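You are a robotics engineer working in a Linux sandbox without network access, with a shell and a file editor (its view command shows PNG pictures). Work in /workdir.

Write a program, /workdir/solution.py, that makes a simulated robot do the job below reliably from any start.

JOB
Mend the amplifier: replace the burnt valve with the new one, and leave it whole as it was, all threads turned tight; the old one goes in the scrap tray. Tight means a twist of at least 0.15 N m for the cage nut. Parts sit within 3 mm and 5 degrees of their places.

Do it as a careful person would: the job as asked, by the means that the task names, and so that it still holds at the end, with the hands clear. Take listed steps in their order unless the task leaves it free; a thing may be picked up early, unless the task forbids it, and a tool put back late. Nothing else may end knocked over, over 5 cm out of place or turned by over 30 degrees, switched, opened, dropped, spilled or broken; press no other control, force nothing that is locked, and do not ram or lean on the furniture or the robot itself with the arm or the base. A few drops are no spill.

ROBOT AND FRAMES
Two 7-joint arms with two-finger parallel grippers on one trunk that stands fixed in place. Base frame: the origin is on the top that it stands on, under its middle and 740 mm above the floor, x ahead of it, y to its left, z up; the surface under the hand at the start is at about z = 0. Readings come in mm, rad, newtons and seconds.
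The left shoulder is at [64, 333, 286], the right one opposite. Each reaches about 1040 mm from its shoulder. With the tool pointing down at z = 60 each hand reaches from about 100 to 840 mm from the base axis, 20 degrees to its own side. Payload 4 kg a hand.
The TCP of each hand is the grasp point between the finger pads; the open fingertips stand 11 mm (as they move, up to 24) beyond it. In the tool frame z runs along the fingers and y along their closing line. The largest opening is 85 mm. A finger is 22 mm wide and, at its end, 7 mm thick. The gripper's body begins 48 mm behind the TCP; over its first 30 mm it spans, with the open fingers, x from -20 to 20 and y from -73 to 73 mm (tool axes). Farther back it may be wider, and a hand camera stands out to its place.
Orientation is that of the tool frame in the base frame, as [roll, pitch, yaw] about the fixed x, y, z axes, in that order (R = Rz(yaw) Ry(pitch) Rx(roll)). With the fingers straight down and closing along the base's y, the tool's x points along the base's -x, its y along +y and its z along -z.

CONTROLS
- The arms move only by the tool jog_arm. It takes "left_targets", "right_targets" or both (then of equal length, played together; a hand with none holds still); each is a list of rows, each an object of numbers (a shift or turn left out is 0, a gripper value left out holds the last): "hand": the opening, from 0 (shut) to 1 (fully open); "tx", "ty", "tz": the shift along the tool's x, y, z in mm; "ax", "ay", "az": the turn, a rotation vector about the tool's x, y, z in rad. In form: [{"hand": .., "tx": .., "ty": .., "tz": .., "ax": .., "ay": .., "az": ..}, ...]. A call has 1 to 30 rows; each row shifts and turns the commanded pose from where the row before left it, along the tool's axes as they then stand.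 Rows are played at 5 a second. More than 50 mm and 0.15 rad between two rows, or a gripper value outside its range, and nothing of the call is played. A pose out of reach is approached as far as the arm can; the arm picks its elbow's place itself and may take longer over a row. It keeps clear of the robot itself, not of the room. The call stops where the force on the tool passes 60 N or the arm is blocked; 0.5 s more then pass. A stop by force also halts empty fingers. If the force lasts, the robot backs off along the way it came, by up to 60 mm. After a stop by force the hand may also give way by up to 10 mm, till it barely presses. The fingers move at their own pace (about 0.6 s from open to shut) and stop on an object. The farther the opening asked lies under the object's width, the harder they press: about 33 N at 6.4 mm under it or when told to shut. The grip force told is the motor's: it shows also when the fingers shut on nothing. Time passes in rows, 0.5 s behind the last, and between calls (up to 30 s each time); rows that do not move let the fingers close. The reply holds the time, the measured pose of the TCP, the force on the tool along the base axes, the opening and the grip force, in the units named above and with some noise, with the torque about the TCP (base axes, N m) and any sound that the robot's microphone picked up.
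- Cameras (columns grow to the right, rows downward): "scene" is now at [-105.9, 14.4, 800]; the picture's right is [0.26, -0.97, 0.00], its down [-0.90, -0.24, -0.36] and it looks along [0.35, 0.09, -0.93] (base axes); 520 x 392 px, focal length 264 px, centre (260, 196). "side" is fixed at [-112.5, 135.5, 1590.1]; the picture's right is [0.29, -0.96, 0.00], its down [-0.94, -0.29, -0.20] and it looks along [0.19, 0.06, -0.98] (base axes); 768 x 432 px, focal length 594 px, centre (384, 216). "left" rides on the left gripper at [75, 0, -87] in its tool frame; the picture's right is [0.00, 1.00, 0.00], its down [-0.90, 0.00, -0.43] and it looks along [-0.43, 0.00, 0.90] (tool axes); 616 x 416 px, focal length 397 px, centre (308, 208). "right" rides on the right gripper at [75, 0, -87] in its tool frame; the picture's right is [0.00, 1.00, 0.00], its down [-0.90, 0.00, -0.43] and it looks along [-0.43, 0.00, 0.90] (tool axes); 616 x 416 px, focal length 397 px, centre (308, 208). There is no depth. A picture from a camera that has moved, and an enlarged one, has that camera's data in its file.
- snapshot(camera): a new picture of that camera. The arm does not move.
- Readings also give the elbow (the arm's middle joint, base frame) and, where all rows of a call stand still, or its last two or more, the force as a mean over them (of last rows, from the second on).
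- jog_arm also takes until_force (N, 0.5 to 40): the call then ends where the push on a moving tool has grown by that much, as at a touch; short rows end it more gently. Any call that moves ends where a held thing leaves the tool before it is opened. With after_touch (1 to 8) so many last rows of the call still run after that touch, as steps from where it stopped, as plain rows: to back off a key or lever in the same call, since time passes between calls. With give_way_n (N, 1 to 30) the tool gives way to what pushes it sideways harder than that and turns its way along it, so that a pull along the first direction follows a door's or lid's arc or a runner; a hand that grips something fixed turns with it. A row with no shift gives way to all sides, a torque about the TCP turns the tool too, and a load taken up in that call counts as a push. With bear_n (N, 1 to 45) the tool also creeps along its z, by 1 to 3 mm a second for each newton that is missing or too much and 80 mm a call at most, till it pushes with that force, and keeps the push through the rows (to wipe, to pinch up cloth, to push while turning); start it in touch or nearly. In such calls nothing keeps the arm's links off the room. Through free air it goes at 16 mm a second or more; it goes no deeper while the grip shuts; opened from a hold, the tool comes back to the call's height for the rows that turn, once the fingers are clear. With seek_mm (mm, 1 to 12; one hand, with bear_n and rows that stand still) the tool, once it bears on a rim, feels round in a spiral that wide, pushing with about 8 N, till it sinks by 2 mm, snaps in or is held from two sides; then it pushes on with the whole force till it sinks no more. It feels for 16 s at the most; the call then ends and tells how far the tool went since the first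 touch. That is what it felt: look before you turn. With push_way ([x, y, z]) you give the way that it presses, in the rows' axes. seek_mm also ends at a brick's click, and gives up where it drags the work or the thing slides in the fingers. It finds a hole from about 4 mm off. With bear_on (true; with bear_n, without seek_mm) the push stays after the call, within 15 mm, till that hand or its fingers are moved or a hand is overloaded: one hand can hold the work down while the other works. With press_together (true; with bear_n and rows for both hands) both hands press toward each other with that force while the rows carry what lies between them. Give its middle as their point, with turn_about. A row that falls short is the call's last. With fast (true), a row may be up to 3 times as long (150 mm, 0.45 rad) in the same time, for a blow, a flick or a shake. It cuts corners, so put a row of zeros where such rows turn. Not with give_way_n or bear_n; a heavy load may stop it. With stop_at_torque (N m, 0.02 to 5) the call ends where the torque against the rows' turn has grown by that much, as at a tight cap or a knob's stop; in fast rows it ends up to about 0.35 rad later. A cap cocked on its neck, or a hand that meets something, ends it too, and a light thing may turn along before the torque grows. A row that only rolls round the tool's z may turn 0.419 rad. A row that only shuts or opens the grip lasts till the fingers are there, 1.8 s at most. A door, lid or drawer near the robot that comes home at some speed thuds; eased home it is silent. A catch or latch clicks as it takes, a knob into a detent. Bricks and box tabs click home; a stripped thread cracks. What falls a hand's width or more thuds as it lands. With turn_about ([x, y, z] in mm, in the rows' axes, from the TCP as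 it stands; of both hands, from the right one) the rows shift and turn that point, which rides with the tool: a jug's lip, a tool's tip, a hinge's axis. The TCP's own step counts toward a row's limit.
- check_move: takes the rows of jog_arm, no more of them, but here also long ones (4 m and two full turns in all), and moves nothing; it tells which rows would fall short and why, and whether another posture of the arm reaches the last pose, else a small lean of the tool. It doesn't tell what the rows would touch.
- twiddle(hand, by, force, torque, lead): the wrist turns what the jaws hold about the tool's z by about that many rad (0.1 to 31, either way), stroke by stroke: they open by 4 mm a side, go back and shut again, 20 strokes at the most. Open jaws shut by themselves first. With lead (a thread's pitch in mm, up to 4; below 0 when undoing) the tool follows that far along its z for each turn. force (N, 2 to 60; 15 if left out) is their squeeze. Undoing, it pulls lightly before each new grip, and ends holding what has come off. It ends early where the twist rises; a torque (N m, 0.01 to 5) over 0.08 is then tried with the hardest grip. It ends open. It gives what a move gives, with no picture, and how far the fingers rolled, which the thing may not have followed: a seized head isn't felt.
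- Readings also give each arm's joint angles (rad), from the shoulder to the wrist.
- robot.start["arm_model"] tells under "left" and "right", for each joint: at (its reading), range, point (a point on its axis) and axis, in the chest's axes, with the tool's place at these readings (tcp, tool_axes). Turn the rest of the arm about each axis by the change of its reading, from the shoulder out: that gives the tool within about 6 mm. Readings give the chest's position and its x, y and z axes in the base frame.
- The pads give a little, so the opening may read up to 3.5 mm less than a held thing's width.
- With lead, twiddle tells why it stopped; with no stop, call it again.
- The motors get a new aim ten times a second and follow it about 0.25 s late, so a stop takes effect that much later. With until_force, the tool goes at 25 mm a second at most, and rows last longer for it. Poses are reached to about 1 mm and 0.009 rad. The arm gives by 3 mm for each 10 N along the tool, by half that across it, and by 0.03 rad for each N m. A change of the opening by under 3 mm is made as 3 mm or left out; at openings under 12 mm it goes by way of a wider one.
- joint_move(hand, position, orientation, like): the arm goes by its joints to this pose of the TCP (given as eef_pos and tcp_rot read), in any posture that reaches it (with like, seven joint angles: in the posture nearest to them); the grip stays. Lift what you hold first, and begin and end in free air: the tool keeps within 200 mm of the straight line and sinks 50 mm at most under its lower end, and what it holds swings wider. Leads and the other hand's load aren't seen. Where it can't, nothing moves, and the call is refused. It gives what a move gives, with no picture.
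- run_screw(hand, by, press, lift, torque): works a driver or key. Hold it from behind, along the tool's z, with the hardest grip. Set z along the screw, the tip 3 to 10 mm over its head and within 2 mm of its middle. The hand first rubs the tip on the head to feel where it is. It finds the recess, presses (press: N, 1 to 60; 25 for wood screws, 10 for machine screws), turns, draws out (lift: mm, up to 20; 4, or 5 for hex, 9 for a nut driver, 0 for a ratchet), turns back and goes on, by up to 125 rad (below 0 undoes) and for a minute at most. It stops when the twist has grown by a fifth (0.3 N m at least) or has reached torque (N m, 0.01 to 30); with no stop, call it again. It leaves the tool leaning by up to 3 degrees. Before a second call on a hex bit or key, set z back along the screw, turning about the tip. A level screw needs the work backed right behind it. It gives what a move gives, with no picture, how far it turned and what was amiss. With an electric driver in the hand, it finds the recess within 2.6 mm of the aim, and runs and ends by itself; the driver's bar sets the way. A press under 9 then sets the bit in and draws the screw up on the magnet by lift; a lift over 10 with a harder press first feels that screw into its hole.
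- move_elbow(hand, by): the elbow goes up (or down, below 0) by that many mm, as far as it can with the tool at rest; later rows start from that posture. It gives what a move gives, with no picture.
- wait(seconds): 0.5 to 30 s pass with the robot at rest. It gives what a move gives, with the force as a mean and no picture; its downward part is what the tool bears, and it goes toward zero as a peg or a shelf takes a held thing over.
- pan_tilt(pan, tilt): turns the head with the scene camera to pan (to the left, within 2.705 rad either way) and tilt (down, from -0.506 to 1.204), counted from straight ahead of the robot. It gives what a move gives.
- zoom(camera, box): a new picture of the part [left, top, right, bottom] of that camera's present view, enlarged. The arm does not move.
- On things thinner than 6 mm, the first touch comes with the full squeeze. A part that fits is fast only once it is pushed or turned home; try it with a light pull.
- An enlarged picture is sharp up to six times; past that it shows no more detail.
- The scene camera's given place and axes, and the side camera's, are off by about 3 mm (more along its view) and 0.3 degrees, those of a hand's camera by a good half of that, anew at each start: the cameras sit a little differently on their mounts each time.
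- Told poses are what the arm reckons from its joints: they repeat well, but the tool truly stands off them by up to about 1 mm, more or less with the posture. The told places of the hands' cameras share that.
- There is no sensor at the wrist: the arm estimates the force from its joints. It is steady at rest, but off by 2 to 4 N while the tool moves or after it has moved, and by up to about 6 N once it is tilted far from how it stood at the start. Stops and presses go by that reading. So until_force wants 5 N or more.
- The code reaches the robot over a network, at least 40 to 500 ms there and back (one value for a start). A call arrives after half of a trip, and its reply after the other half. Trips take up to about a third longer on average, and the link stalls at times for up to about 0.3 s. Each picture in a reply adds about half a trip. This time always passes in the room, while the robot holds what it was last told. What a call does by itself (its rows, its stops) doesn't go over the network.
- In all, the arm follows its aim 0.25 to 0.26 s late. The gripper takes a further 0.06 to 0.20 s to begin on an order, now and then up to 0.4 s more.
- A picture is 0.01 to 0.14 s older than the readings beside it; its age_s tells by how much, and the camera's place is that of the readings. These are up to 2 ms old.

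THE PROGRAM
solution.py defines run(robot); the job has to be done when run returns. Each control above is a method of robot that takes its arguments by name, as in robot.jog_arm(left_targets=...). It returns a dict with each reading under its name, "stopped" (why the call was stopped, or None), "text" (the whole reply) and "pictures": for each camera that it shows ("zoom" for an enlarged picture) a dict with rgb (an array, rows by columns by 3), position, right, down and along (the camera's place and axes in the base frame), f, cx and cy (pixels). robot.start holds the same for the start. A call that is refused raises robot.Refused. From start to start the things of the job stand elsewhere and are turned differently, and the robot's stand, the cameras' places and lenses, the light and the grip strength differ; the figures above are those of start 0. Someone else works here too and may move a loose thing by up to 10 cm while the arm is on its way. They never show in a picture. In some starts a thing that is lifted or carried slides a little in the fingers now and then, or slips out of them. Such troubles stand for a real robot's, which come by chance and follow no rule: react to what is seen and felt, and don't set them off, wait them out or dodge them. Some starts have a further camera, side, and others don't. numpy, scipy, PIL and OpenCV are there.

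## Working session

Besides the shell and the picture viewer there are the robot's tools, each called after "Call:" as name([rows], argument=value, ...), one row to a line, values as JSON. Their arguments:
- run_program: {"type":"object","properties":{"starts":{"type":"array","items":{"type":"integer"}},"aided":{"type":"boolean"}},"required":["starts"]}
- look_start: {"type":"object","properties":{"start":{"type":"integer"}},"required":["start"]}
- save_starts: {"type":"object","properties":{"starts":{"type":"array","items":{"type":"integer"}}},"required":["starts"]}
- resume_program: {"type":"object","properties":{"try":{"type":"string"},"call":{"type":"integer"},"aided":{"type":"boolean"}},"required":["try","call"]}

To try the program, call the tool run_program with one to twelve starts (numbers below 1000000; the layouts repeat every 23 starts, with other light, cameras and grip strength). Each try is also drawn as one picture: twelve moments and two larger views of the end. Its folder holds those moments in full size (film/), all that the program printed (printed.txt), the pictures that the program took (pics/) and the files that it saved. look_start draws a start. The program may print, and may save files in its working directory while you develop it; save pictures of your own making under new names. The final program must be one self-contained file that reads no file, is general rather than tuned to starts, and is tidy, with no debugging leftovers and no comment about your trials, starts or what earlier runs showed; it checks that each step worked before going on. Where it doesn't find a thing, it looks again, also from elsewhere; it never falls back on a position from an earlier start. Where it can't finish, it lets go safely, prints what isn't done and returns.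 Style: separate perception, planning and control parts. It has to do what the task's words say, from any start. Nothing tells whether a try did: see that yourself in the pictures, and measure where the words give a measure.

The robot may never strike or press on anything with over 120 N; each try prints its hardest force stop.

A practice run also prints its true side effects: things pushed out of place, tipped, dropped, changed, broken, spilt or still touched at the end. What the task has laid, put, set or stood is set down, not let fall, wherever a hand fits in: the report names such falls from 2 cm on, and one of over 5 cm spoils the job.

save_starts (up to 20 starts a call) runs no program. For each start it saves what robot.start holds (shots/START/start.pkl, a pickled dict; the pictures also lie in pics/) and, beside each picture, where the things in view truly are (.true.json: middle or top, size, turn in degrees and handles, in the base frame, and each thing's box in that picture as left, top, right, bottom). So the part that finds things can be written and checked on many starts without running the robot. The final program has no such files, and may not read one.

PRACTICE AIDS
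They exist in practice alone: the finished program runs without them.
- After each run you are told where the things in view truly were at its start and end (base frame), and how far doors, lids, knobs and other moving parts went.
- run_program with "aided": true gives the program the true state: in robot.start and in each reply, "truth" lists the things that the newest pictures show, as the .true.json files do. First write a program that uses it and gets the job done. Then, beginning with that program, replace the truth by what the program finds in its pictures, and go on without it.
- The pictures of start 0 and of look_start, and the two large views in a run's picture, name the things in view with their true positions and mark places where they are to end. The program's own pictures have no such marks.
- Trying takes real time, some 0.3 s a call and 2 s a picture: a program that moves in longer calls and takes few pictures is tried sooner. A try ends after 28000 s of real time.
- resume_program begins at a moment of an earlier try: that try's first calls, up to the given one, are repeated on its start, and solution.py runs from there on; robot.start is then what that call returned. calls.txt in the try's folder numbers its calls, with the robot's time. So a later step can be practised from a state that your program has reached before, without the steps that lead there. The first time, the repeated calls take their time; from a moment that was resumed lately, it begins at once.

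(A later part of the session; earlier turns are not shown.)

```bash
cd /workdir/dev; cat src/e_job.py
```

```text
# ======================================================================================================
# Control: the job
# ======================================================================================================

LOOKOUTS = (([300, -60, 430], -0.1), ([270, -300, 400], 0.15), ([290, 30, 430], -0.35))   # hand and head
NUT_TORQUE = 0.25
PRESS_LIMIT = 48.0


class Job:
    def __init__(self, robot):
        self.robot = robot
        self.arm = Arm(robot, "right")
        self.mount = np.zeros(6)
        self.amplifier = self.free = None
        self.cage, self.clamp = Thing(CAGE, offset=0), Thing(CLAMP, offset=0)
        self.parts = [Thing(NUT, offset=-STUD), Thing(NUT, offset=STUD), self.cage,
                      Thing(CAP, offset=-PIN), Thing(CAP, offset=PIN), self.clamp]
        self.tray, self.burnt_valve, self.new_valve = Thing(TRAY), Thing(VALVE), Thing(VALVE)
        self.loose = []         # things that are neither in the amplifier nor in the hand
        self.strays = []        # those of them that have fallen and could not be fetched so far
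        self.held = None
        self.lever = None       # from the TCP to the held thing's middle, in the tool's frame
        self.twist = 0.0        # the held thing's yaw less the hand's
        self.slant = 0.0        # the hand's tilt at which the held thing is level

    def steps(self):
        """Each step is its wording, an action and its arguments. The action may return steps to do next."""
        return ([("find the amplifier, the new valve and the tray", self.prepare)]
                + [(f"take off a {part.kind.name}", self.take_off, part) for part in self.parts]
                + [("put the burnt valve in the scrap tray", self.scrap_burnt_valve),
                   ("pick up what has fallen into the amplifier", self.gather),
                   ("plug in the new valve", self.put_in, self.new_valve)]
                + [(f"put back a {part.kind.name}", self.put_back, part) for part in self.parts[::-1]])

    def home(self, thing):
        return home_pose(self.amplifier, thing.kind, thing.offset)

    def boxes(self, but=None):
        closed = self.cage not in self.loose and self.cage is not self.held
        things = [box for thing in self.loose if thing is not but for box in boxes_of(thing)]
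        return surroundings(self.free) + amplifier_boxes(self.amplifier, closed) + things

    def free_spots(self, thing):
        """Places on the table for a thing, other than those chosen so far."""
        taken = [Box(part.spot, part.kind.size) for part in {thing, *self.parts} if part.spot is not None]
        return parking_poses(thing.kind, self.free, self.boxes(but=thing) + taken)

    def choose_spot(self, thing):
        spots = self.free_spots(thing)
        if not spots:
            raise Unfinished(f"there is no room on the table for the {thing.kind.name}")
        thing.spot = spots[0]

    # ---- Looking ----

    def look(self):
        return View(self.robot.snapshot(camera="right")["pictures"]["right"], self.mount)

    def zoom(self, view, place):
        pixel, half = view.project(place[:3]), 80 / view.mm_per_pixel(place)
        corner = np.clip(pixel - half, 0, np.maximum(view.size - 2 * half, 0))
        box = np.minimum([corner, corner + 2 * half], view.size).astype(int).ravel().tolist()
        return View(self.robot.zoom(camera="right", box=box)["pictures"]["zoom"], self.mount)

    def look_from_head(self, lookout):
        place, pan = lookout
        self.arm.travel(place, [120], height=place[2])
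        self.robot.pan_tilt(pan=pan, tilt=1.2)
        return View(self.robot.snapshot(camera="scene")["pictures"]["scene"])

    def look_over_amplifier(self):
        self.arm.travel(shifted(self.amplifier, 35, z=290)[:3], self.amplifier[3:], opening=FULL_OPENING)
        return self.look()

    def prepare(self):
        left = Arm(self.robot, "left")
        for arm in (left, self.arm):
            arm.move([min(arm.aim[0], 300), *arm.aim[1:]])
        left.swing_to_rest()
        if not any(self.survey(self.look_from_head(lookout)) and self.measure_amplifier() for lookout in LOOKOUTS):
            raise Unfinished("the amplifier, the valve stand or the tray was not found")
        self.find(self.new_valve, radius=45)
        for part in sorted(self.parts, key=lambda part: -part.kind.size[0]):
            part.pose = self.home(part)
            self.choose_spot(part)

    def survey(self, view):
        amplifier = find_by_colour(view, AMPLIFIER, is_dark, 130, 180)
        tray = find_by_colour(view, TRAY, is_orange, 20, 90)
        stand = find_by_colour(view, STAND, is_wood, 22, 90)
        if amplifier is None or tray is None or stand is None:
            return False
        self.amplifier, self.free = amplifier, free_table(view)
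        self.tray.pose, self.new_valve.pose = tray, stand + [0, 0, IN_STAND, 0]
        self.loose = [self.tray, Thing(STAND, stand), self.new_valve]
        return True

    def measure_amplifier(self):
        """Look at both nuts from several sides. That fixes the amplifier's pose and the camera's mount."""
        fit = locate(self.look_over_amplifier(), closed_cage_shape, self.amplifier, 25, 5)
        if fit.support < 0.3:
            return False
        sightings, places = [], [home_pose(fit.pose, NUT, offset) for offset in (STUD, -STUD)]
        for index, place in enumerate(places):
            low, high = stroke_range(place)
            for z, yaw in ((265, working_yaw(NUT, place)), (245, high), (218, low)):
                self.arm.travel([*place[:2], z], [yaw], opening=FULL_OPENING if z > 230 else 55)
                view = self.look()
                nut = locate(view, nut_shape, place, 20)
                if nut.support < 0.45:
                    return False
                bore = refine(view, bore_shape, nut.pose, [3, 3, 0, 0]).pose
                sightings.append((view.picture, index, view.project(bore[:3] + [0, 0, 15])))
        self.mount, (first, second) = calibrate(sightings, [place[:2] for place in places])
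        self.amplifier = np.array([*(first + second) / 2, 0, bearing(first - second)])
        return abs(apart(first, second) - 2 * STUD) < 1.5

    def amplifier_moved(self, view):
        """Check the amplifier's pose in a picture, and correct it if it is clearly another."""
        fit = locate(view, chassis_shape, self.amplifier, 8, 2)
        if fit.support < 0.38:
            fit = locate(view, chassis_shape, self.amplifier, 120, 25)
        moved = fit.support > 0.5 and (apart(fit.pose, self.amplifier) > 4.5
                                       or abs(fit.pose[3] - self.amplifier[3]) > 2)
        if moved:
            self.amplifier = fit.pose
        return moved

    def hover(self, thing, foot):
        """Go over a part's home, as high as when its foot is held at `foot`. Returns the picture from there."""
        kind = thing.kind
        for _ in range(4):
            home = self.home(thing)
            if self.held:
                self.carry([*home[:2], foot], working_yaw(kind, home, self.slant))
            else:
                self.arm.travel([*home[:2], foot + kind.grip], [working_yaw(kind, home)], opening=kind.opening)
            view = self.look()
            if not self.amplifier_moved(view):
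                return view
        raise Unfinished("the amplifier does not stay in place")

    def height_in_place(self, thing, view):
        """How far above its home a part is seen to be; None if it is not seen there."""
        kind = thing.kind
        fit = locate_height(view, kind.shape, self.home(thing), 3, kind.rim - kind.home + 1)
        seen = fit.support >= {NUT: 1.0, CAGE: 1.1}.get(kind, 0.7) * kind.support
        return fit.pose[2] - kind.home if seen else None

    def seen_in_place(self, thing, radius):
        """Correct a thing's pose by a new picture. Returns whether it is seen within a radius of it."""
        swing = 15 if thing.lean == 90 else 0 if thing.kind.round else 2 + radius / 3
        fit = locate(self.look(), thing.shape, thing.pose, radius, swing)
        seen = fit.support >= 0.85 * thing.kind.support
        if seen:
            thing.pose = fit.pose
        return seen

    def go_to_look(self, poses):
        """Take the open hand to each of the poses that it can reach, in turn."""
        for *place, yaw in poses:
            if self.arm.can_follow(self.arm.way_to(place, [yaw])):
                self.arm.travel(place, [yaw], opening=FULL_OPENING)
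                yield True

    def is_credible(self, thing, fit):
        """Whether a fit is a good one, and not that of another part."""
        others = [Box(part.pose if part in self.loose else self.home(part), (20, 20, 15)) for part in self.parts
                  if part is not thing and part.kind.round]
        if thing.kind is VALVE:
            others = [Box(self.amplifier, (2 * SOCKET + 30, 30, DECK)), Box(self.tray.pose, TRAY.size)
                      if thing is self.new_valve else Box(self.new_valve.pose, VALVE.size)]
        place = fit.pose[:3] * [1, 1, 0]
        return fit.support >= thing.kind.support and all(distance_to(other, place) > 0 for other in others)

    def identify(self, thing):
        """Look at a thing from close by, from several sides if need be, and take its pose and lean."""
        boxes = self.boxes(but=thing)
        for _ in self.go_to_look(viewpoints(thing, self.free, boxes)[:3]):
            view, guesses = self.look(), []
            if thing.kind in (NUT, CAP):
                guesses = resting_places(view, view.project(thing.pose[:3] + [0, 0, 10]), boxes)
            fit, lean = max((recognise(view, thing.kind, guess, 20) for guess in guesses or [thing.pose]),
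                            key=lambda option: option[0].merit)
            if self.is_credible(thing, fit):
                thing.pose, thing.lean = fit.pose, lean
                return True
        return False

    def sightings(self, thing):
        """The fits and leans with which a new picture seems to show a thing, the surest first."""
        kind, view, boxes = thing.kind, self.look(), self.boxes(but=thing)
        if kind.round:
            radius = kind.size[2] / 2 + 4
            places = [place for pixel in small_things(view, kind.size[0])
                      for place in resting_places(view, pixel, boxes) if self.is_credible(thing, Fit(place, 1, 0))]
            options = [recognise(self.zoom(view, place), kind, place, radius)
                       for place in likeliest(view, kind, places, radius)]
        else:
            options = [recognise(view, kind, np.append(view.meets(view.centre, 0), 90), 150, least=0.55)]
        return sorted((option for option in options if self.is_credible(thing, option[0])),
                      key=lambda option: -option[0].support)[:2]

    def find(self, thing, radius=12):
        """Look for a loose thing where it was last, and then all over the table."""
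        if thing.lean == 0 and any(self.go_to_look(viewpoints(thing, self.free, self.boxes(but=thing)))):
            if self.seen_in_place(thing, radius):
                return
        elif thing.kind.round and self.identify(thing) and (thing.lean != 90 or self.identify(thing)):
            return
        last = thing.pose
        for _ in self.go_to_look(search_stations(thing, self.free)):
            for fit, thing.lean in self.sightings(thing):
                thing.pose = fit.pose
                if self.identify(thing) or (thing.tumbled and fit.support > 0.82):
                    return
            self.arm.unwind()
        thing.pose, thing.lean = last, None
        raise Lost(f"the {thing.kind.name} was not found")

    # ---- Holding ----

    def held_pose(self):
        foot = self.arm.position + self.arm.axes @ self.lever - self.held.middle
        return np.append(foot, self.arm.yaw + self.twist)

    def note_hold(self, pose):
        self.lever = self.arm.axes.T @ (pose[:3] + self.held.middle - self.arm.position)
        self.twist = nearest_angle(pose[3] - self.arm.yaw, 0, 360 if self.held.lean else 180)

    def watch_hold(self, view):
        """See how far the held part has slid in the fingers."""
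        fit = locate_held(view, self.held, self.held_pose(), self.arm.yaw)
        if fit.support >= 0.8 * self.held.kind.support:
            self.note_hold(fit.pose)

    def check_hold(self, valve):
        """A valve that has slid far down in the fingers as it was lifted is put back, to be taken anew."""
        foot = self.held_pose()[2]
        self.watch_hold(self.look())
        if self.held_pose()[2] < foot - 10 or self.arm.width < self.arm.held_width - 1:
            self.arm.feel(self.tcp_height(valve.pose[2] - 5))
            self.arm.grip(VALVE.opening)
            self.arm.rise(40, step=15)
            raise Dropped

    def tcp_height(self, foot):
        """The TCP's height at which the held part's foot is at this one."""
        return foot + self.arm.position[2] - self.held_pose()[2]

    def way_to_carry(self, foot, yaw):
        """Waypoints that bring the held part's foot to a place. It is kept low, so that it can't fall far."""
        arm, kind = self.arm, self.held.kind
        hang = self.held.middle - attitude(yaw, self.slant) @ self.lever
        if (self.slant or arm.angles[1]) and kind is not CAGE:
            return arm.way_to(foot[:3] + hang, [yaw, self.slant], max(CRUISE, 212 + hang[2]))
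        if abs(heading(arm.yaw + self.twist)[0]) > 0.5 or abs(yaw - arm.yaw) > 60:
            length, _, height = kind.size
            kind = replace(kind, size=(length, length, height))     # as it turns, it sweeps a disc
        points = low_route(arm.position, foot[:3] + hang, kind, hang[2], self.boxes())
        angles = np.linspace([arm.angles[0], self.slant], [yaw, self.slant], len(points))
        return [*np.column_stack([points, angles]), foot[:3] + hang]

    def carry(self, foot, yaw):
        self.arm.move(*self.way_to_carry(foot, yaw), step=40)

    def bring(self, pose):
        """Move the held part to a pose close by."""
        now = self.held_pose()
        turn = None if self.held.kind.round else self.arm.yaw + nearest_angle(pose[3] - now[3], 0)
        self.arm.settle(self.arm.position + pose[:3] - now[:3], turn)

    def take_hold(self, thing, width):
        """Shut the fingers. Returns whether the thing, of this width, is between them."""
        opening = self.arm.width
        self.arm.grip(0)
        if abs(self.arm.width - width) > (10 if width == ASKEW_WIDTH else 5 if thing.tumbled else 2.5):
            self.arm.grip(opening)
            return False
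        self.held, self.arm.held_width, self.slant = thing, self.arm.width, self.arm.angles[1]
        self.note_hold(thing.pose)
        return True

    def let_go(self, opening):
        self.arm.unload()
        self.held = None
        self.arm.grip(opening)

    def descend_on(self, thing, yaw=None):
        """Lower the open hand round a thing. Returns whether it got deep enough."""
< truncated lines 292-380 >
...          self.watch_hold(self.look())
            lowest = min(self.tcp_height(-8), 40)       # a part that hangs askew touches late
            if self.arm.feel(lowest) and self.held_pose()[2] > 4:
                self.arm.feel(lowest)
                self.watch_hold(self.look())
            if self.held_pose()[2] < 8:
                thing.pose = self.held_pose() * [1, 1, 0, 1]
                self.let_go(max(self.arm.width + 12, 0 if thing.lean else thing.kind.opening))
                self.loose.append(thing)
                self.arm.rise(40, step=15)
                return True
            self.arm.rise(30, step=10)
            self.choose_spot(thing)
        raise Unfinished(f"the {thing.kind.name} could not be set down")

    def note_drop(self, thing):
        """After a slip, see whether the part has landed on its seat; otherwise it is loose somewhere below."""
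        last, self.held = self.held_pose() if self.held else self.home(thing), None
        self.arm.grip(max(thing.kind.opening, self.arm.width + 10))
        level = level_under(last, broad(self.boxes(but=thing))) if thing.kind in (NUT, CAP) else 0
        thing.pose, thing.lean = np.array([*last[:2], level, last[3]]), None
        self.loose += [thing] * (thing not in self.loose)
        if apart(last, self.home(thing)) < 70:
            height = self.height_in_place(thing, self.hover(thing, max(thing.kind.rim + 45, last[2])))
            if height is not None:
                thing.pose, thing.lean = self.home(thing) + [0, 0, height, 0], 0
                self.loose.remove(thing)

    def fetch(self, thing):
        """Get a thing into the hand, from the table or from its place in the amplifier."""
        if thing in self.loose:
            self.pick_up(thing)
        else:
            self.arm.unwind()
            (self.unscrew if thing.kind is NUT else self.pull_out)(thing)
        if thing.kind is VALVE and abs(self.slant - self.arm.angles[1]) < 1:
            self.check_hold(thing)

    def deliver(self, thing, put_down):
        """Do `put_down` with the thing in the hand, fetching it first, and again if it slips out."""
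        for _ in range(5):
            try:
                if not self.held:
                    self.fetch(thing)
                if put_down(thing):
                    return
                if thing.kind is not VALVE:
                    self.set_down(thing)
            except Dropped:
                self.note_drop(thing)
        raise Unfinished(f"the {thing.kind.name} could not be put in its place")

    # ---- Taking apart ----

    def grasp_in_place(self, thing, yaw=None):
        kind, foot = thing.kind, thing.pose[2]
        for _ in range(3):
            self.hover(thing, foot + 40)
            thing.pose = self.home(thing) + [0, 0, foot - kind.home, 0]
            if yaw is not None:
                self.arm.move([*self.arm.aim, yaw])
            if self.descend_on(thing, None if kind.round else thing.pose[3]) and self.take_hold(thing, kind.width):
                return
            self.arm.rise(40, step=15)
        raise Unfinished(f"the {kind.name} could not be gripped")

    def pull_out(self, thing):
        """Draw a part straight up off its seat, slowly while that holds it back."""
        self.grasp_in_place(thing)
        start = self.arm.position[2]
        while self.arm.position[2] < start + 8 or self.arm.push < -8:
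            if self.arm.push < -PRESS_LIMIT or self.arm.aim[2] > start + 40:
                self.arm.rise(GIVE * self.arm.push, step=2)
                self.let_go(thing.kind.opening)
                raise Unfinished(f"the {thing.kind.name} does not come off")
            self.arm.rise(2.5)
        self.arm.rise(25, step=10)

    def unscrew(self, nut):
        """Turn a nut up, half a turn a stroke, until a light pull takes it off."""
        self.grasp_in_place(nut, stroke_range(self.home(nut))[0])
        self.held = self.arm.held_width = None
        for batch, strokes in enumerate((round(13 - 2 * (nut.pose[2] - NUT.home)), 2, 2, 4, 6)):
            for count in range(strokes):
                self.arm.stroke(-1, 21 if count else 15, sink=0 if batch else -0.5)
                if count < strokes - 1:
                    self.arm.stroke(1, 34)
            height = self.arm.position[2]
            nut.pose[2] = height - NUT.grip
            if self.take_hold(nut, NUT.width) and not self.arm.feel(height + 14, force=7, step=2):
                return
            self.arm.settle([*nut.pose[:2], height])
            self.let_go(34)
            if strokes > 0:
                self.arm.stroke(1, 34)
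        raise Unfinished("the cage nut does not come off")

    def park(self, part):
        self.deliver(part, self.set_down)
        if not self.seen_in_place(part, 6):
            part.lean = None
            self.find(part)

    def take_off(self, part):
        """Take a part off and park it. If it falls into a tight corner, it waits there until more is clear."""
        try:
            self.park(part)
        except (Lost, Unreachable) as reason:
            if not part.kind.round and (isinstance(reason, Lost) or part.pose[2] > 1):
                raise       # it may be lying over the valves
            self.strays.append(part)

    def gather(self):
        strays, self.strays = self.strays, []
        for part in strays:
            self.take_off(part)

    def scrap_burnt_valve(self):
        valve = self.burnt_valve
        self.arm.unwind()
        valve.offset = find_burnt_side(self.look_over_amplifier(), self.amplifier)
        for offset in (-SOCKET, SOCKET):
            if valve.offset is None:
                valve.offset = find_burnt_side(self.hover(Thing(VALVE, offset=offset), 187), self.amplifier)
        if valve.offset is None:
            raise Unfinished("neither valve looks burnt")
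        valve.pose, self.new_valve.offset = self.home(valve), valve.offset
        try:
            self.deliver(valve, self.lay_in_tray)
        except Unreachable:
            if distance_to(Box(self.tray.pose, TRAY.size), valve.pose[:3]) > 0:
                raise

    def tray_seen(self, radius, swing):
        fit = locate(self.look(), TRAY.shape, self.tray.pose, radius, swing)
        if fit.support >= TRAY.support:
            self.tray.pose = fit.pose
        return fit.support >= TRAY.support

    def go_over_tray(self):
        """Go to where the camera sees the tray, and return a path into it that the arm can follow."""
        for lookout in LOOKOUTS:
            paths = tray_paths(self.tray.pose, self.boxes(but=self.tray)) or [tray_path(self.tray.pose[:2], 160)]
            first = paths[0][0]
            self.arm.travel([*first[:2], 290], [min(first[3], 140)])
            self.arm.move(first)
            if self.tray_seen(20, 8) or self.tray_seen(120, 45):
                for path in tray_paths(self.tray.pose, self.boxes(but=self.tray))[:20]:
                    if self.arm.can_follow(path):
                        return path
                raise Unfinished("the scrap tray is out of reach")
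            self.arm.move([*first[:2], 290, 140, 0, 0])
            found = find_by_colour(self.look_from_head(lookout), TRAY, is_orange, 20, 90)
            self.tray.pose = self.tray.pose if found is None else found
        raise Unfinished("the scrap tray was not found")

    def lay_in_tray(self, _valve):
        for _ in range(4):
            above, tipped, near, down = self.go_over_tray()
            planned, lowest = self.tray.pose, down[2] - 20
            self.arm.move(above, tipped, near)
            landed = self.arm.feel(lowest)
            if landed and self.arm.position[2] > 62:
                landed = self.arm.feel(lowest)
            if landed and self.arm.position[2] < 68 and self.tray_seen(10, 4) and apart(planned, self.tray.pose) < 15:
                self.let_go(VALVE.opening)
                self.arm.move(self.arm.aim - 30 * self.arm.aim_axes[:, 2] + [0, 0, 40], step=20)
            else:
                self.arm.rise(40, step=20)
            self.arm.move(tipped, above)
            inside = not self.held and is_dark(tray_floor(self.look(), self.tray.pose)).mean() > 0.06
            self.arm.move([*above[:2], 290, 140, 0, 0])
            if inside:
                return True
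            if not self.held:
                raise Unfinished("the burnt valve is not seen in the scrap tray")
        raise Unfinished("the burnt valve could not be laid in the scrap tray")

    # ---- Putting together ----

    def enter(self, part):
        """Lower the held part onto its studs, pins or socket, feeling for them. Returns whether it is on."""
        kind = part.kind
        clear = {CAGE: 200, VALVE: 145}.get(kind, kind.rim + 25)
        view = self.hover(part, clear)
        self.watch_hold(view)
        home = self.home(part)
        if kind is VALVE:
            socket = locate(view, socket_shape, home, 3)
            home = socket.pose if socket.support > 0.6 else home
        self.bring(np.array([*home[:2], clear, home[3]]))
        self.arm.feel(self.tcp_height(kind.rim + 8), force=8, step=5)
        self.arm.sounds.clear()
        for shift in probing_offsets(1.3 if kind is VALVE else 1.7):
            self.bring(np.array([*(home[:2] + shift), max(kind.rim, self.held_pose()[2]) + 5, home[3]]))
            touched = self.arm.feel(self.tcp_height(kind.home - 8), force=14 if kind is VALVE else 6, step=2)
            self.watch_hold(self.look())
            if touched and self.held_pose()[2] < kind.entered:
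                return True
            self.arm.rise(max(kind.rim - self.held_pose()[2], 0) + 1, step=5)
        self.arm.rise(15, step=5)
        return False

    def press(self):
        """Push down until something snaps in or the force is as high as it should get."""
        spot = self.arm.position[:2]
        for _ in range(40):
            if self.arm.heard("snap") or self.arm.push > PRESS_LIMIT:
                break
            self.arm.move(self.arm.aim + [*0.6 * (spot - self.arm.position[:2]), -1.5])
        return self.arm.heard("snap")

    def insert(self, part):
        """Put the held part in its place and make it fast. Returns False, still holding it, if it won't go on."""
        kind = part.kind
        if not self.enter(part):
            return False
        snapped = kind in (VALVE, CAP) and self.press()
        self.let_go(min(kind.opening, 42))
        self.arm.rise(35, step=15)
        if kind in (VALVE, CAP) and not snapped:
            self.push_home(part)
        if kind is NUT:
            self.screw_down(part)
        elif kind is not CAP:
            self.check_home(part)
        part.pose = self.home(part)
        return True

    def touch_top(self, part):
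        """Lay the shut fingertips on a part. Returns how far above its home it is."""
        home = self.home(part)
        seated = home[2] + part.kind.size[2] + FINGERTIP
        self.arm.move([*home[:2], seated + 20, self.arm.angles[0], 0, 0])
        self.arm.grip(0)
        self.arm.settle([*home[:2], seated + 15])
        self.arm.feel(seated - 5, step=2)
        return self.arm.position[2] - seated

    def push_home(self, part):
        """Press on the top of a part that has not snapped in."""
        done = abs(self.touch_top(part)) < 1.5 or self.press()
        self.arm.rise(35, step=5)
        if not done:
            raise Unfinished(f"the {part.kind.name} does not snap in")

    def check_home(self, part):
        """See that a part sits in its place; where the picture leaves a doubt, feel it."""
        height = self.height_in_place(part, self.look())
        if height is None or abs(height) > 1.5:
            height = self.touch_top(part)
            self.arm.rise(35, step=15)
        if abs(height) > 2.8:
            raise Unfinished(f"the {part.kind.name} does not sit in its place")

    def turn_down(self, height, loosen_first):
        """Turn the nut between the open fingers down from this height. Returns whether it got tight."""
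        try:
            if loosen_first:
                self.arm.stroke(-1, 15)
                self.arm.grip(34)
            for _ in range(int((height - 0.8) / 0.5)):
                if self.arm.stroke(1, 21, 0.5, stop_at_torque=0.45):
                    break
                self.arm.stroke(-1, 34)
        except Dropped:
            return False
        return self.arm.tighten(NUT_TORQUE)

    def screw_down(self, nut):
        """Turn a nut that sits on its stud down, until it is both low and tight. In doubt it is tightened anew."""
        tight, allowance = False, 1.2
        for _ in range(8):
            self.arm.unwind()
            height = self.height_in_place(nut, self.hover(nut, NUT.home + 35))
            if height is None:
                raise Dropped
            if tight and height < allowance:
                return
            nut.pose = self.home(nut) + [0, 0, max(height - 0.5, 0), 0]
            low, high = stroke_range(nut.pose)
            self.arm.move([*self.arm.aim, low if tight else high])
            if not self.descend_on(nut):
                continue
            allowance = 2.0 if tight else allowance
            tight = self.turn_down(height, loosen_first=tight)
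            self.arm.grip(NUT.opening)
            self.arm.rise(35, step=15)
        raise Unfinished("the cage nut does not get tight")

    def put_in(self, part):
        self.deliver(part, self.insert)

    def put_back(self, part):
        """Put a part back. If a nut falls into a tight corner, returns the steps that open the amplifier for it."""
        try:
            return self.put_in(part)
        except (Lost, Unreachable):
            if part.kind is not NUT:
                raise
        covers = [other for other in self.parts if other.kind in (NUT, CAGE) and other not in self.loose]
        return ([(f"take off a {other.kind.name} again", self.park, other) for other in covers]
                + [("pick up the fallen cage nut", self.park, part)]
                + [(f"put back a {other.kind.name}", self.put_in, other) for other in [*covers[::-1], part]])

    def withdraw(self):
        """Set down what is still held, and take the hand away."""
        if self.held:
            self.choose_spot(self.held)
            self.set_down(self.held)
        place, yaw, _ = RESTS["right"]
        self.arm.travel(place, [yaw], height=290, opening=FULL_OPENING)


def run(robot):
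    job = Job(robot)
    steps = job.steps()
    try:
        while steps:
            _, action, *arguments = steps[0]
            steps[:1] = action(*arguments) or []
    except (Unfinished, Dropped, robot.Refused) as reason:
        print(f"Stopped: {reason}. Not done: {'; '.join(step[0] for step in steps)}.")
    try:
        job.withdraw()
    except (Unfinished, Dropped, robot.Refused) as reason:
        print(f"The hand could not be withdrawn: {reason}.")
    if not steps:
        print("The amplifier is mended.")
```

```bash
cd /workdir/dev; sed -n 288,384p src/e_job.py; cat src/d_arm.py
```

```text
        self.arm.grip(opening)

    def descend_on(self, thing, yaw=None):
        """Lower the open hand round a thing. Returns whether it got deep enough."""
        goal = grasp_point(thing, *self.arm.angles[:2])
        self.arm.settle(goal + [0, 0, 30], yaw)
        if self.arm.feel(goal[2], force=8, step=5) and self.arm.feel(goal[2], force=8):
            if not thing.toppled or self.arm.position[2] > goal[2] + SHALLOW:
                return False
            goal[2] = self.arm.position[2] + 4
        self.arm.settle(goal, yaw)
        return True

    def reach_for(self, thing, failed):
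        """Bring the open hand over a loose thing, for the best grasp that the arm can do. Returns that grasp."""
        for grasp in grasps(thing, self.boxes(but=thing), failed)[:60]:
            tcp = grasp_point(thing, grasp.yaw, grasp.tilt)
            wary = grasp.gap <= ROOMY or thing.tumbled
            hover = [*tcp[:2], max(tcp[2] + 35, CRUISE * wary)]
            way = self.arm.way_to(hover, [grasp.yaw, grasp.tilt])
            if self.arm.can_follow(way + [tcp]):
                self.arm.move(*way, opening=grasp.opening)
                if wary:
                    self.arm.settle(hover)
                    self.arm.feel(tcp[2] + 35, force=10, step=10)
                return grasp
        raise Unreachable(f"the {thing.kind.name} lies where the hand cannot get at it")

    def under_hand(self, thing, radius):
        """Whether a thing is seen in its place, or cannot be made out there from so close."""
        if thing.lean and thing.kind not in (NUT, CAP):
            return True
        hidden = not in_sight(thing, self.arm.position, self.arm.angles, self.boxes(but=thing))
        return self.seen_in_place(thing, radius) or hidden

    def grasp_loose(self, thing, grasp):
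        """Take a thing that lies under the open hand, and lift it. Returns whether that worked."""
        arrived = self.arm.position[2] < grasp_point(thing, grasp.yaw, grasp.tilt)[2] + 39
        if arrived and self.under_hand(thing, 12):
            any_yaw = thing.kind.round and thing.lean != 90 or grasp.width == ASKEW_WIDTH
            yaw = None if any_yaw else nearest_angle(thing.pose[3], grasp.yaw, 90)
            if self.descend_on(thing, yaw) and self.under_hand(thing, 3) and self.take_hold(thing, grasp.width):
                if self.under_hand(thing, 3) or thing.lean or not thing.kind.round:
                    self.note_hold(thing.pose)
                    self.loose.remove(thing)
                    if thing.toppled:
                        self.arm.lift_loosely(140)
                    else:
                        self.arm.rise(30 - min(thing.pose[2], 0), step=10)
                    return True
                self.let_go(grasp.opening)
        self.arm.rise(60, step=20)
        return False

    def pick_up(self, thing):
        """Get a loose thing upright into the hand. One that has fallen over is turned, set down and taken anew."""
        failed = []
        for _ in range(10):
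            self.arm.unwind()
            last = thing.pose
            self.find(thing)
            if apart(last, thing.pose) > 10:
                failed.clear()
            grasp = self.reach_for(thing, failed)
            if not self.grasp_loose(thing, grasp):
                failed.append(grasp)
                thing.lean = thing.lean or None
                continue
            found = replace(thing)
            thing.lean, self.slant = grasp.lean_after, grasp.tilt_after
            makeshift = found.tumbled or by_ends(found, grasp.yaw) or (self.slant and thing.kind is not VALVE)
            if not thing.lean and not makeshift:
                return
            self.set_right(thing, found, grasp)
            failed.clear()
        raise Unreachable(f"the {thing.kind.name} could not be picked up")

    def set_right(self, thing, found, grasp):
        """Set the held thing down so that the next grasp is a better one."""
        for thing.spot in [thing.spot] * (thing.spot is not None) + self.free_spots(thing):
            for yaw, after in placings(replace(found, spot=thing.spot), grasp, self.boxes()):
                if self.arm.can_follow(self.way_to_carry(thing.spot, yaw)):
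                    self.twist = after.pose[3] - yaw
                    self.set_down(thing, yaw)
                    thing.lean = None if thing.kind.round else 0
                    return
        raise Unfinished(f"the {thing.kind.name} could not be set upright")

    def set_down(self, thing, yaw=90):
        """Set the held thing on the table, at its spot or at another one if something is there."""
        for _ in range(4):
            self.carry(thing.spot[:3] + [0, 0, 30], yaw)
            self.watch_hold(self.look())
            lowest = min(self.tcp_height(-8), 40)       # a part that hangs askew touches late
            if self.arm.feel(lowest) and self.held_pose()[2] > 4:
                self.arm.feel(lowest)
                self.watch_hold(self.look())
# ======================================================================================================
# Control: the arm
# ======================================================================================================

GIVE = 0.3      # mm per N along the tool
RESTS = {"left": ([220, 560, 430], 220, [0.7, -0.43, 1.06, 1.56, 0.38, 1.79, 2.84]),    # place, yaw and posture
         "right": ([300, -150, 330], 90, [0.66, 0.0, 0.0, 1.8, 0.0, 1.4, 0.9])}


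class Arm:
    """One arm. A waypoint is (x, y, z), then optionally yaw, tilt and roll as in `attitude`.

    The robot's rows are steps from the commanded pose, so that pose is tracked here as the aim.
    """

    def __init__(self, robot, side):
        self.robot, self.side, self.reply = robot, side, robot.start
        self.sounds = []
        self.held_width = None
        self.angles = np.array([50.0, 0.0, 0.0])
        self.reset_aim()

    def reading(self, name):
        return np.array(self.reply[f"{self.side}_{name}"], float)

    @property
    def position(self):
        return self.reading("eef_pos")

    @property
    def axes(self):
        return Rotation.from_euler("xyz", self.reading("tcp_rot")).as_matrix()

    @property
    def yaw(self):
        return nearest_angle(bearing(self.axes[:, 0]), self.angles[0], 360)

    @property
    def push(self):
        """The upward force on the tool."""
        return self.reading("ft_force")[2]

    @property
    def width(self):
        return float(self.reading("gripper_width"))

    def reset_aim(self):
        self.aim, self.aim_axes = self.position, self.axes
        if not self.angles[2]:
            self.angles[0] = self.yaw

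    def call(self, control, **arguments):
        self.reply = getattr(self.robot, control)(**arguments)
        self.sounds += [line for line in self.reply["text"].splitlines() if line.startswith("heard")]
        return self.reply["stopped"]

    def heard(self, sound):
        return any(sound in line for line in self.sounds)

    def jog(self, rows, **options):
        """Play rows. Returns whether the touch or twist asked for in the options ended them."""
        stopped = self.call("jog_arm", **{f"{self.side}_targets": rows}, **options)
        fell_short = "out of reach" in self.reply["text"]
        as_asked = bool(stopped) and "asked" in stopped
        if as_asked and "until_force" in options:
            self.aim[2] = self.position[2]
        elif stopped or fell_short:
            self.reset_aim()
        if stopped and not as_asked:
            self.call("wait", seconds=0.6)
        if "left the tool" in (stopped or "") or (self.held_width and self.width < self.held_width / 2):
            self.held_width = None
            raise Dropped
        if fell_short or (stopped and not as_asked):
            raise Unfinished(f"the {self.side} arm did not get through: {stopped or 'out of reach'}")
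        return as_asked

    def rows(self, waypoints, step, turn_step=8):
        """The rows along straight lines through the waypoints, and the aim and angles where they end."""
        rows, aim, aim_axes, angles = [], self.aim, self.aim_axes, self.angles
        for waypoint in waypoints:
            start, run = aim, waypoint[:3] - aim
            swing = np.append(waypoint[3:], angles[len(waypoint) - 3:]) - angles
            leftover = Rotation.from_matrix(attitude(*angles).T @ aim_axes).as_rotvec()
            turning = np.abs(swing).sum() + np.degrees(np.linalg.norm(leftover))
            count = int(max(1, np.ceil(np.linalg.norm(run) / step), np.ceil(turning / turn_step)))
            for share in np.arange(1, count + 1) / count:
                axes = attitude(*(angles + share * swing)) @ Rotation.from_rotvec((1 - share) * leftover).as_matrix()
                shift = np.round(aim_axes.T @ (start + share * run - aim), 1)
                turn = np.round(Rotation.from_matrix(aim_axes.T @ axes).as_rotvec(), 3)
                rows.append(dict(zip(("tx", "ty", "tz", "ax", "ay", "az"), [*shift.tolist(), *turn.tolist()])))
                aim, aim_axes = aim + aim_axes @ shift, aim_axes @ Rotation.from_rotvec(turn).as_matrix()
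            angles = angles + swing
        return rows, (aim, aim_axes, angles)

    def can_follow(self, waypoints):
        rows, _ = self.rows(waypoints, 150, 25)
        reply = self.robot.check_move(**{f"{self.side}_targets": rows[:30]})
        return not reply.get(f"{self.side} hand would fall short")

    def move(self, *waypoints, step=45.0, opening=None):
        """Go through the waypoints and come to rest."""
        rows, end = self.rows(waypoints, step)
        if opening is not None:
            rows[0]["hand"] = min(opening / FULL_OPENING, 1)
        rows += [{"tz": 0.0}] * 2
        self.aim, self.aim_axes, self.angles = end
        for first in range(0, len(rows), 30):
            self.jog(rows[first:first + 30])

    def rise(self, by, step=45.0):
        self.move(self.aim + [0, 0, by], step=step)

    def feel(self, z, force=6.0, step=3.0):
        """Go up or down until the TCP is at height z or meets something. Returns whether it met something."""
        rows, end = self.rows([self.aim + [0, 0, z - self.position[2]]], step)
        self.aim, self.aim_axes, self.angles = end
        return any(self.jog(rows[first:first + 30], until_force=force) for first in range(0, len(rows), 30))

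    def way_to(self, goal, angles, height=CRUISE):
        """Waypoints from free air to a goal, by way of a height at which nothing is in the way."""
        self.aim = self.position
        if apart(self.aim, goal) < 15 and abs(angles[0] - self.angles[0]) < 20:
            height = max(self.aim[2], goal[2])
        up, *across = route(self.aim, goal, max(height, goal[2]))
        angles = np.append(angles, np.zeros(3 - len(angles)))
        return [up] + [[*point, *angles] for point in across]

    def travel(self, goal, angles, height=CRUISE, opening=None):
        self.move(*self.way_to(goal, angles, height), opening=opening)

    def settle(self, goal, yaw=None):
        """Go to a place close by, correcting by the readings."""
        for _ in range(3):
            miss, turn = goal - self.position, 0.0 if yaw is None else yaw - self.yaw
            if np.hypot(*miss[:2]) < 0.55 and abs(miss[2]) < 1 and abs(turn) < 0.2:
                return
            miss *= 1 if np.linalg.norm(miss) > 2 else 0.7
            self.move([*(self.aim + miss), self.angles[0] + turn], step=20)

    def grip(self, opening):
        if opening:
            self.held_width = None
        self.jog([{"hand": min(opening / FULL_OPENING, 1)}])

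    def lift_loosely(self, by):
        """Rise with the least squeeze, so that what is held swings down, and then hold it fast."""
        self.jog([{"hand": (self.width - 2.5) / FULL_OPENING}])
        self.rise(by, step=10)
        self.grip(0)

    def stroke(self, way, opening, sink=0.0, **options):
        """Roll the hand by one stroke, clockwise from above if `way` is 1, with the fingers at an opening."""
        sinks = np.diff(np.round(np.linspace(0, sink, 9), 1))
        rows = [{"az": way * STROKE / 8, "tz": float(part)} for part in sinks]
        self.aim = self.aim + sink * self.aim_axes[:, 2]
        self.aim_axes = self.aim_axes @ about_z(np.degrees(way * STROKE))
        self.angles[0] -= np.degrees(way * STROKE) / 2
        twisted = self.jog([{"hand": opening / FULL_OPENING}] + rows, **options)
        self.angles[0] -= 0 if twisted else np.degrees(way * STROKE) / 2
        return twisted

    def tighten(self, torque):
        """Turn what is between the fingers a little further. Returns whether the torque was reached."""
        stopped = self.call("twiddle", hand=self.side, by=16, lead=1, torque=torque)
        base, _, upper_arm, *_, wrist = np.degrees(self.reading("joint angles"))
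        self.angles[0] = base - upper_arm + wrist       # rough, but it tells which way round the hand has gone
        self.reset_aim()
        return bool(stopped) and "torque asked" in stopped

    def unload(self):
        for _ in range(4):
            if self.push > 4:
                self.rise(0.9 * GIVE * self.push, step=2)

    def swing_to_rest(self):
        place, yaw, posture = RESTS[self.side]
        self.call("joint_move", hand=self.side, position=place, like=posture,
                  orientation=Rotation.from_matrix(attitude(yaw)).as_euler("xyz").tolist())
        self.reset_aim()

    def unwind(self):
        """If the upper arm has rolled far over, go to the rest and take up the plain posture there."""
        if abs(self.reading("joint angles")[2]) > 0.9:
            place, yaw, _ = RESTS[self.side]
            self.travel(place, [yaw], height=290)
            self.call("move_elbow", hand=self.side, by=300)
            self.swing_to_rest()
```

```bash
cd /workdir/dev; cat src/a_head.py
```

```text
"""Replace the burnt valve of the amplifier with the new one.

The right arm takes off the cage nuts, the cage, the clamp caps and the clamp, lays the burnt valve in the
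scrap tray, plugs in the new one and puts everything back. Lengths are in mm and angles in degrees. A pose
is (x, y, z, yaw) in the base frame, z being the height of the thing's foot.
"""
from collections import namedtuple
from dataclasses import dataclass, replace
from functools import cached_property
from itertools import product

import cv2
import numpy as np
from scipy import ndimage
from scipy.optimize import least_squares
from scipy.spatial.transform import Rotation


class Unfinished(Exception):
    """A step cannot be done."""


class Lost(Unfinished):
    """A thing cannot be found."""


class Unreachable(Unfinished):
    """The hand cannot get at a thing where it lies."""


class Dropped(Exception):
    """A part has left the fingers, or has fallen off its seat."""


# ======================================================================================================
# Geometry of the parts
# ======================================================================================================

def heading(degrees):
    angle = np.radians(degrees)
    return np.stack([np.cos(angle), np.sin(angle)], -1)


def bearing(vector):
    return float(np.degrees(np.arctan2(vector[1], vector[0])))


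def about_z(degrees):
    cos, sin = heading(degrees)
    return np.array([[cos, -sin, 0], [sin, cos, 0], [0, 0, 1]])


def orientation(pose):
    """A thing's axes. After its yaw, the pose of a tumbled thing has a pitch and a roll."""
    return Rotation.from_euler("ZYX", [*pose[3:], 0, 0][:3], degrees=True).as_matrix()


def apart(first, second):
    """Horizontal distance."""
    return float(np.hypot(first[0] - second[0], first[1] - second[1]))


def nearest_angle(angle, wanted, period=180):
    return wanted + (angle - wanted + period / 2) % period - period / 2


def shifted(pose, x=0.0, y=0.0, z=0.0):
    """A pose moved along its own axes."""
    return pose + np.append(about_z(pose[3]) @ [x, y, z], 0)


# An edge is an array of samples, each a point and a tangent in the part's own frame. A shape is a function
# that gives the edges which a camera at `eye` (in that frame) sees.

def ring(radius, z, x=0.0, y=0.0, arc=(0, 360), count=36):
    way = heading(arc[0] + (arc[1] - arc[0]) * (np.arange(count) + 0.5) / count)
    return np.column_stack([[x, y] + radius * way, np.full(count, z), -way[:, 1], way[:, 0], np.zeros(count)])


def line(start, end, count):
    run = np.subtract(end, start)
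    share = (np.arange(count)[:, None] + 0.5) / count
    return np.hstack([start + share * run, np.tile(run / np.linalg.norm(run), (count, 1))])


def oblong(length, width, z, x=0.0, y=0.0, counts=(16, 10)):
    corners = [(x + a * length / 2, y + b * width / 2, z) for a, b in ((-1, -1), (1, -1), (1, 1), (-1, 1))]
    return np.vstack([line(corners[i], corners[(i + 1) % 4], counts[i % 2]) for i in range(4)])


def block(eye, size, z, spacing):
    """The edges that are seen of a block whose middle is at height z."""
    half, edges = np.divide(size, 2), []
    for axis, signs in product(range(3), product((-1, 1), repeat=2)):
        way, run = np.insert(signs, axis, 0), half * np.eye(3)[axis]
        if np.any((eye - [0, 0, z]) * way > half):
            middle = way * half + [0, 0, z]
            edges.append(line(middle - run, middle + run, max(2, int(size[axis] / spacing))))
    return np.vstack(edges)


def facing_arc(eye, radius, z, width, far=False):
    middle = bearing(eye) + 180 * far
    return ring(radius, z, arc=(middle - width / 2, middle + width / 2), count=20)


def flanks(eye, radius, low, high):
    side = radius * heading(bearing(eye) + 90)
    return np.vstack([line((*way, low), (*way, high), 4) for way in (side, -side)])


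def dome(eye, radius, z):
    """The skyline of a half ball whose centre is at height z."""
    sight = eye - [0, 0, z]
    distance = np.linalg.norm(sight)
    across = np.append(heading(bearing(eye) + 90), 0)
    axes = np.array([across, np.cross(sight / distance, across), sight / distance])
    arc = ring(radius * np.sqrt(1 - (radius / distance) ** 2), radius ** 2 / distance, arc=(0, 180), count=20)
    return np.hstack([arc[:, :3] @ axes + [0, 0, z], arc[:, 3:] @ axes])


def bore_shape(_eye):
    return [ring(3.15, 15)]


def nut_shape(eye):
    return bore_shape(eye) + [ring(12.05, 15)]


def cap_shape(eye):
    return [facing_arc(eye, 8.4, 0, 150), facing_arc(eye, 8.65, 16.6, 150, far=True), flanks(eye, 8.8, 2, 15)]


def clamp_shape(_eye):
    holes = ((3.5, 64), (3.5, -64), (11.4, 28), (11.4, -28))
    return [oblong(151.6, 34, 3, counts=(16, 6))] + [ring(radius, 3, x, count=12) for radius, x in holes]


def cage_shape(_eye):
    return [oblong(225.4, 67.6, 121, counts=(20, 8)), oblong(69, 8.8, 143.7, counts=(12, 6))]


def tumbled_cage_shape(eye):
    """The origin lies in the handle's bar."""
    return [block(eye, (226, 68, 121), -79, 14), block(eye, (70, 9, 9), 0, 5)]


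def tumbled_clamp_shape(eye):
    """The origin lies in the handle."""
    return [edge - [0, 0, CLAMP.middle, 0, 0, 0] for edge in clamp_shape(eye)]


def fallen_valve_shape(eye):
    sides = [flanks(eye, 15.4, 13, 32), flanks(eye, 14.6, 36, 56), flanks(eye, 14.6, 56, 76)]
    return sides + [facing_arc(eye, 15.4, 12, 150), facing_arc(eye, 14.6, 75.5, 150)[::2], dome(eye, 14.6, 75.5)]


def valve_shape(eye):
    return [facing_arc(eye, 15.45, 12, 130), facing_arc(eye, 12.95, 35.8, 170), dome(eye, 14.6, 75.5)]


def socket_shape(_eye):
    return [ring(18.05, 12), ring(3.8, 12, count=16)]


def stand_shape(_eye):
    return [oblong(119.6, 54, 22)]


def tray_shape(_eye):
    return [oblong(159, 118, 35)]


def chassis_shape(_eye):
    """The origin lies between the sockets, x runs along the row of studs and y toward the front."""
    deck = oblong(258.2, 177.4, 55, 0, -44.7, counts=(14, 10))
    capacitors = [ring(9.2, 104, x, -100.7, count=20) for x in (-18, 18)]
    transformers = [oblong(65.3, 29.2, 120.5, x, -96.9, counts=(8, 4)) for x in (-80, 80)]
    return [deck] + capacitors + transformers


def closed_cage_shape(eye):
    cage = [edge + [0, 0, 55, 0, 0, 0] for edge in cage_shape(eye)]
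    return cage + [ring(12, 191, x, count=20) for x in (-STUD, STUD)]


def closed_amplifier_shape(eye):
    return chassis_shape(eye)[1:] + closed_cage_shape(eye)


def cylinders(sections, bores):
    """The shape of a part made of cylinders (radius, low, high), with the mouths (radius, z) of its bore."""
    rims = [ring(radius, z, count=int(2.5 * radius)) for radius, *ends in sections for z in ends]
    rims += [ring(radius, z, count=16) for radius, z in bores]

    def shape(eye):
        edges = np.vstack(rims + [flanks(eye, *section) for section in sections])
        rays = edges[:, None, :3] + np.arange(1, 40, 1.5)[:, None] * eye / np.linalg.norm(eye)
        off_axis, z = np.hypot(rays[..., 0], rays[..., 1]), rays[..., 2]
        hidden = [(off_axis < radius - 0.1) & (z > low) & (z < high) for radius, low, high in sections]
        return [edges[~np.any(hidden, axis=(0, 2))]]

    return shape


def leaning(kind, upright, lean):
    """A round part's shape when it rests on the ground, leaning toward x."""
    turn = orientation([0, 0, 0, 0, lean])
    shift = [0, 0, kind.rest(lean)] - turn @ [0, 0, kind.middle]

    def shape(eye):
        edges = np.vstack(upright((eye - shift) @ turn))
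        return [np.hstack([edges[:, :3] @ turn.T + shift, edges[:, 3:] @ turn.T])]

    return shape


STUD, PIN, SOCKET = 96.0, 64.0, 28.0    # their distances from the amplifier's origin


@dataclass(frozen=True, eq=False)
class Kind:
    name: str
    shape: object
    size: tuple
    support: float          # share of its edges that a picture has to confirm
    grip: float = 0.0       # height of the TCP over its foot when it is held
    width: float = 0.0      # opening of the fingers shut on it
    opening: float = 0.0    # opening with which it is approached and left
    home: float = 0.0       # height of its foot when it is in place
    entered: float = 0.0    # its foot comes below this only if it has found its stud, pin or socket
    rim: float = 0.0        # height of its foot when it has missed them
    middle: float = 0.0     # height over its foot of the point about which it is thought to tip
    handle: float = 0.0     # length of its handle

    @property
    def round(self):
        return self.size[0] == self.size[1]

    def rest(self, lean):
        """The height of its middle over its pose."""
        return {90: self.size[0] / 2, 180: self.size[2] - self.middle}.get(lean, self.middle)


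NUT = Kind("cage nut", nut_shape, (24.5, 24.5, 15), 0.6, 27, 23.8, 48, 176, 184, 188, 9.5)
CAGE = Kind("cage", cage_shape, (226, 68, 145), 0.5, 150, 8.8, 40, 55, 59, 70, 139.5, 70)
CAP = Kind("clamp cap", cap_shape, (17, 17, 17.5), 0.7, 27, 16, 35, 146, 152, 157, 9)
CLAMP = Kind("clamp", clamp_shape, (152, 34, 22), 0.5, 30, 6.8, 28, 143, 146.5, 157, 13, 24)
VALVE = Kind("valve", valve_shape, (31, 31, 90), 0.65, 73, 29, 46, 57, 65.5, 69, 55)
STAND = Kind("valve stand", stand_shape, (120, 54, 22), 0.5)
TRAY = Kind("scrap tray", tray_shape, (160, 120, 35), 0.4)
AMPLIFIER = Kind("amplifier", closed_amplifier_shape, (260, 184, 200), 0.45)

IN_STAND = 10.0     # height of the new valve's foot in its stand
DECK = 55.0         # height of the amplifier's chassis

# The shapes of the round parts by their lean: 0 upright, 90 lying with the top toward x, 180 upside down.
POSTURES = {
    NUT: {lean: leaning(NUT, cylinders([(8.05, 0, 3.4), (12.25, 3.4, 15)], [(3.3, 0), (3.3, 15)]), lean)
          for lean in (0, 90, 180)},
    CAP: {lean: leaning(CAP, cylinders([(8.5, 0, 17.5)], [(2.6, 0)]), lean) for lean in (0, 90, 180)},
    VALVE: {0: valve_shape, 90: leaning(VALVE, fallen_valve_shape, 90)},
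}

# For the long parts: their shape when they have tumbled, the length of its bright metal, and likely leans.
TUMBLES = {
    CAGE: (tumbled_cage_shape, CAGE.handle, [(0, roll) for roll in range(-90, 91, 15)]),
    CLAMP: (tumbled_clamp_shape, CLAMP.size[0], list(product(range(-45, 46, 15), (-25, 0, 25)))),
}


@dataclass(eq=False)
class Thing:
    kind: Kind
    pose: np.ndarray = None
    lean: object = 0            # a key of POSTURES, or a long part's (pitch, roll); None while it is not known
    offset: float = None        # its place along the amplifier's row of studs
    spot: np.ndarray = None     # its place on the table while the amplifier is open

    @property
    def tumbled(self):
        return bool(self.lean) and not self.kind.round

    @property
    def toppled(self):
        """Whether it is the cage, leaning or lying on its long side."""
        return self.kind is CAGE and self.tumbled and abs(self.lean[1]) > max(20, abs(self.lean[0]))

    @property
    def shape(self):
        return POSTURES[self.kind][self.lean] if self.lean and self.kind.round else self.kind.shape

    @property
    def middle(self):
        """From its pose up to its middle."""
        return np.array([0, 0, self.kind.rest(self.lean)])
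```

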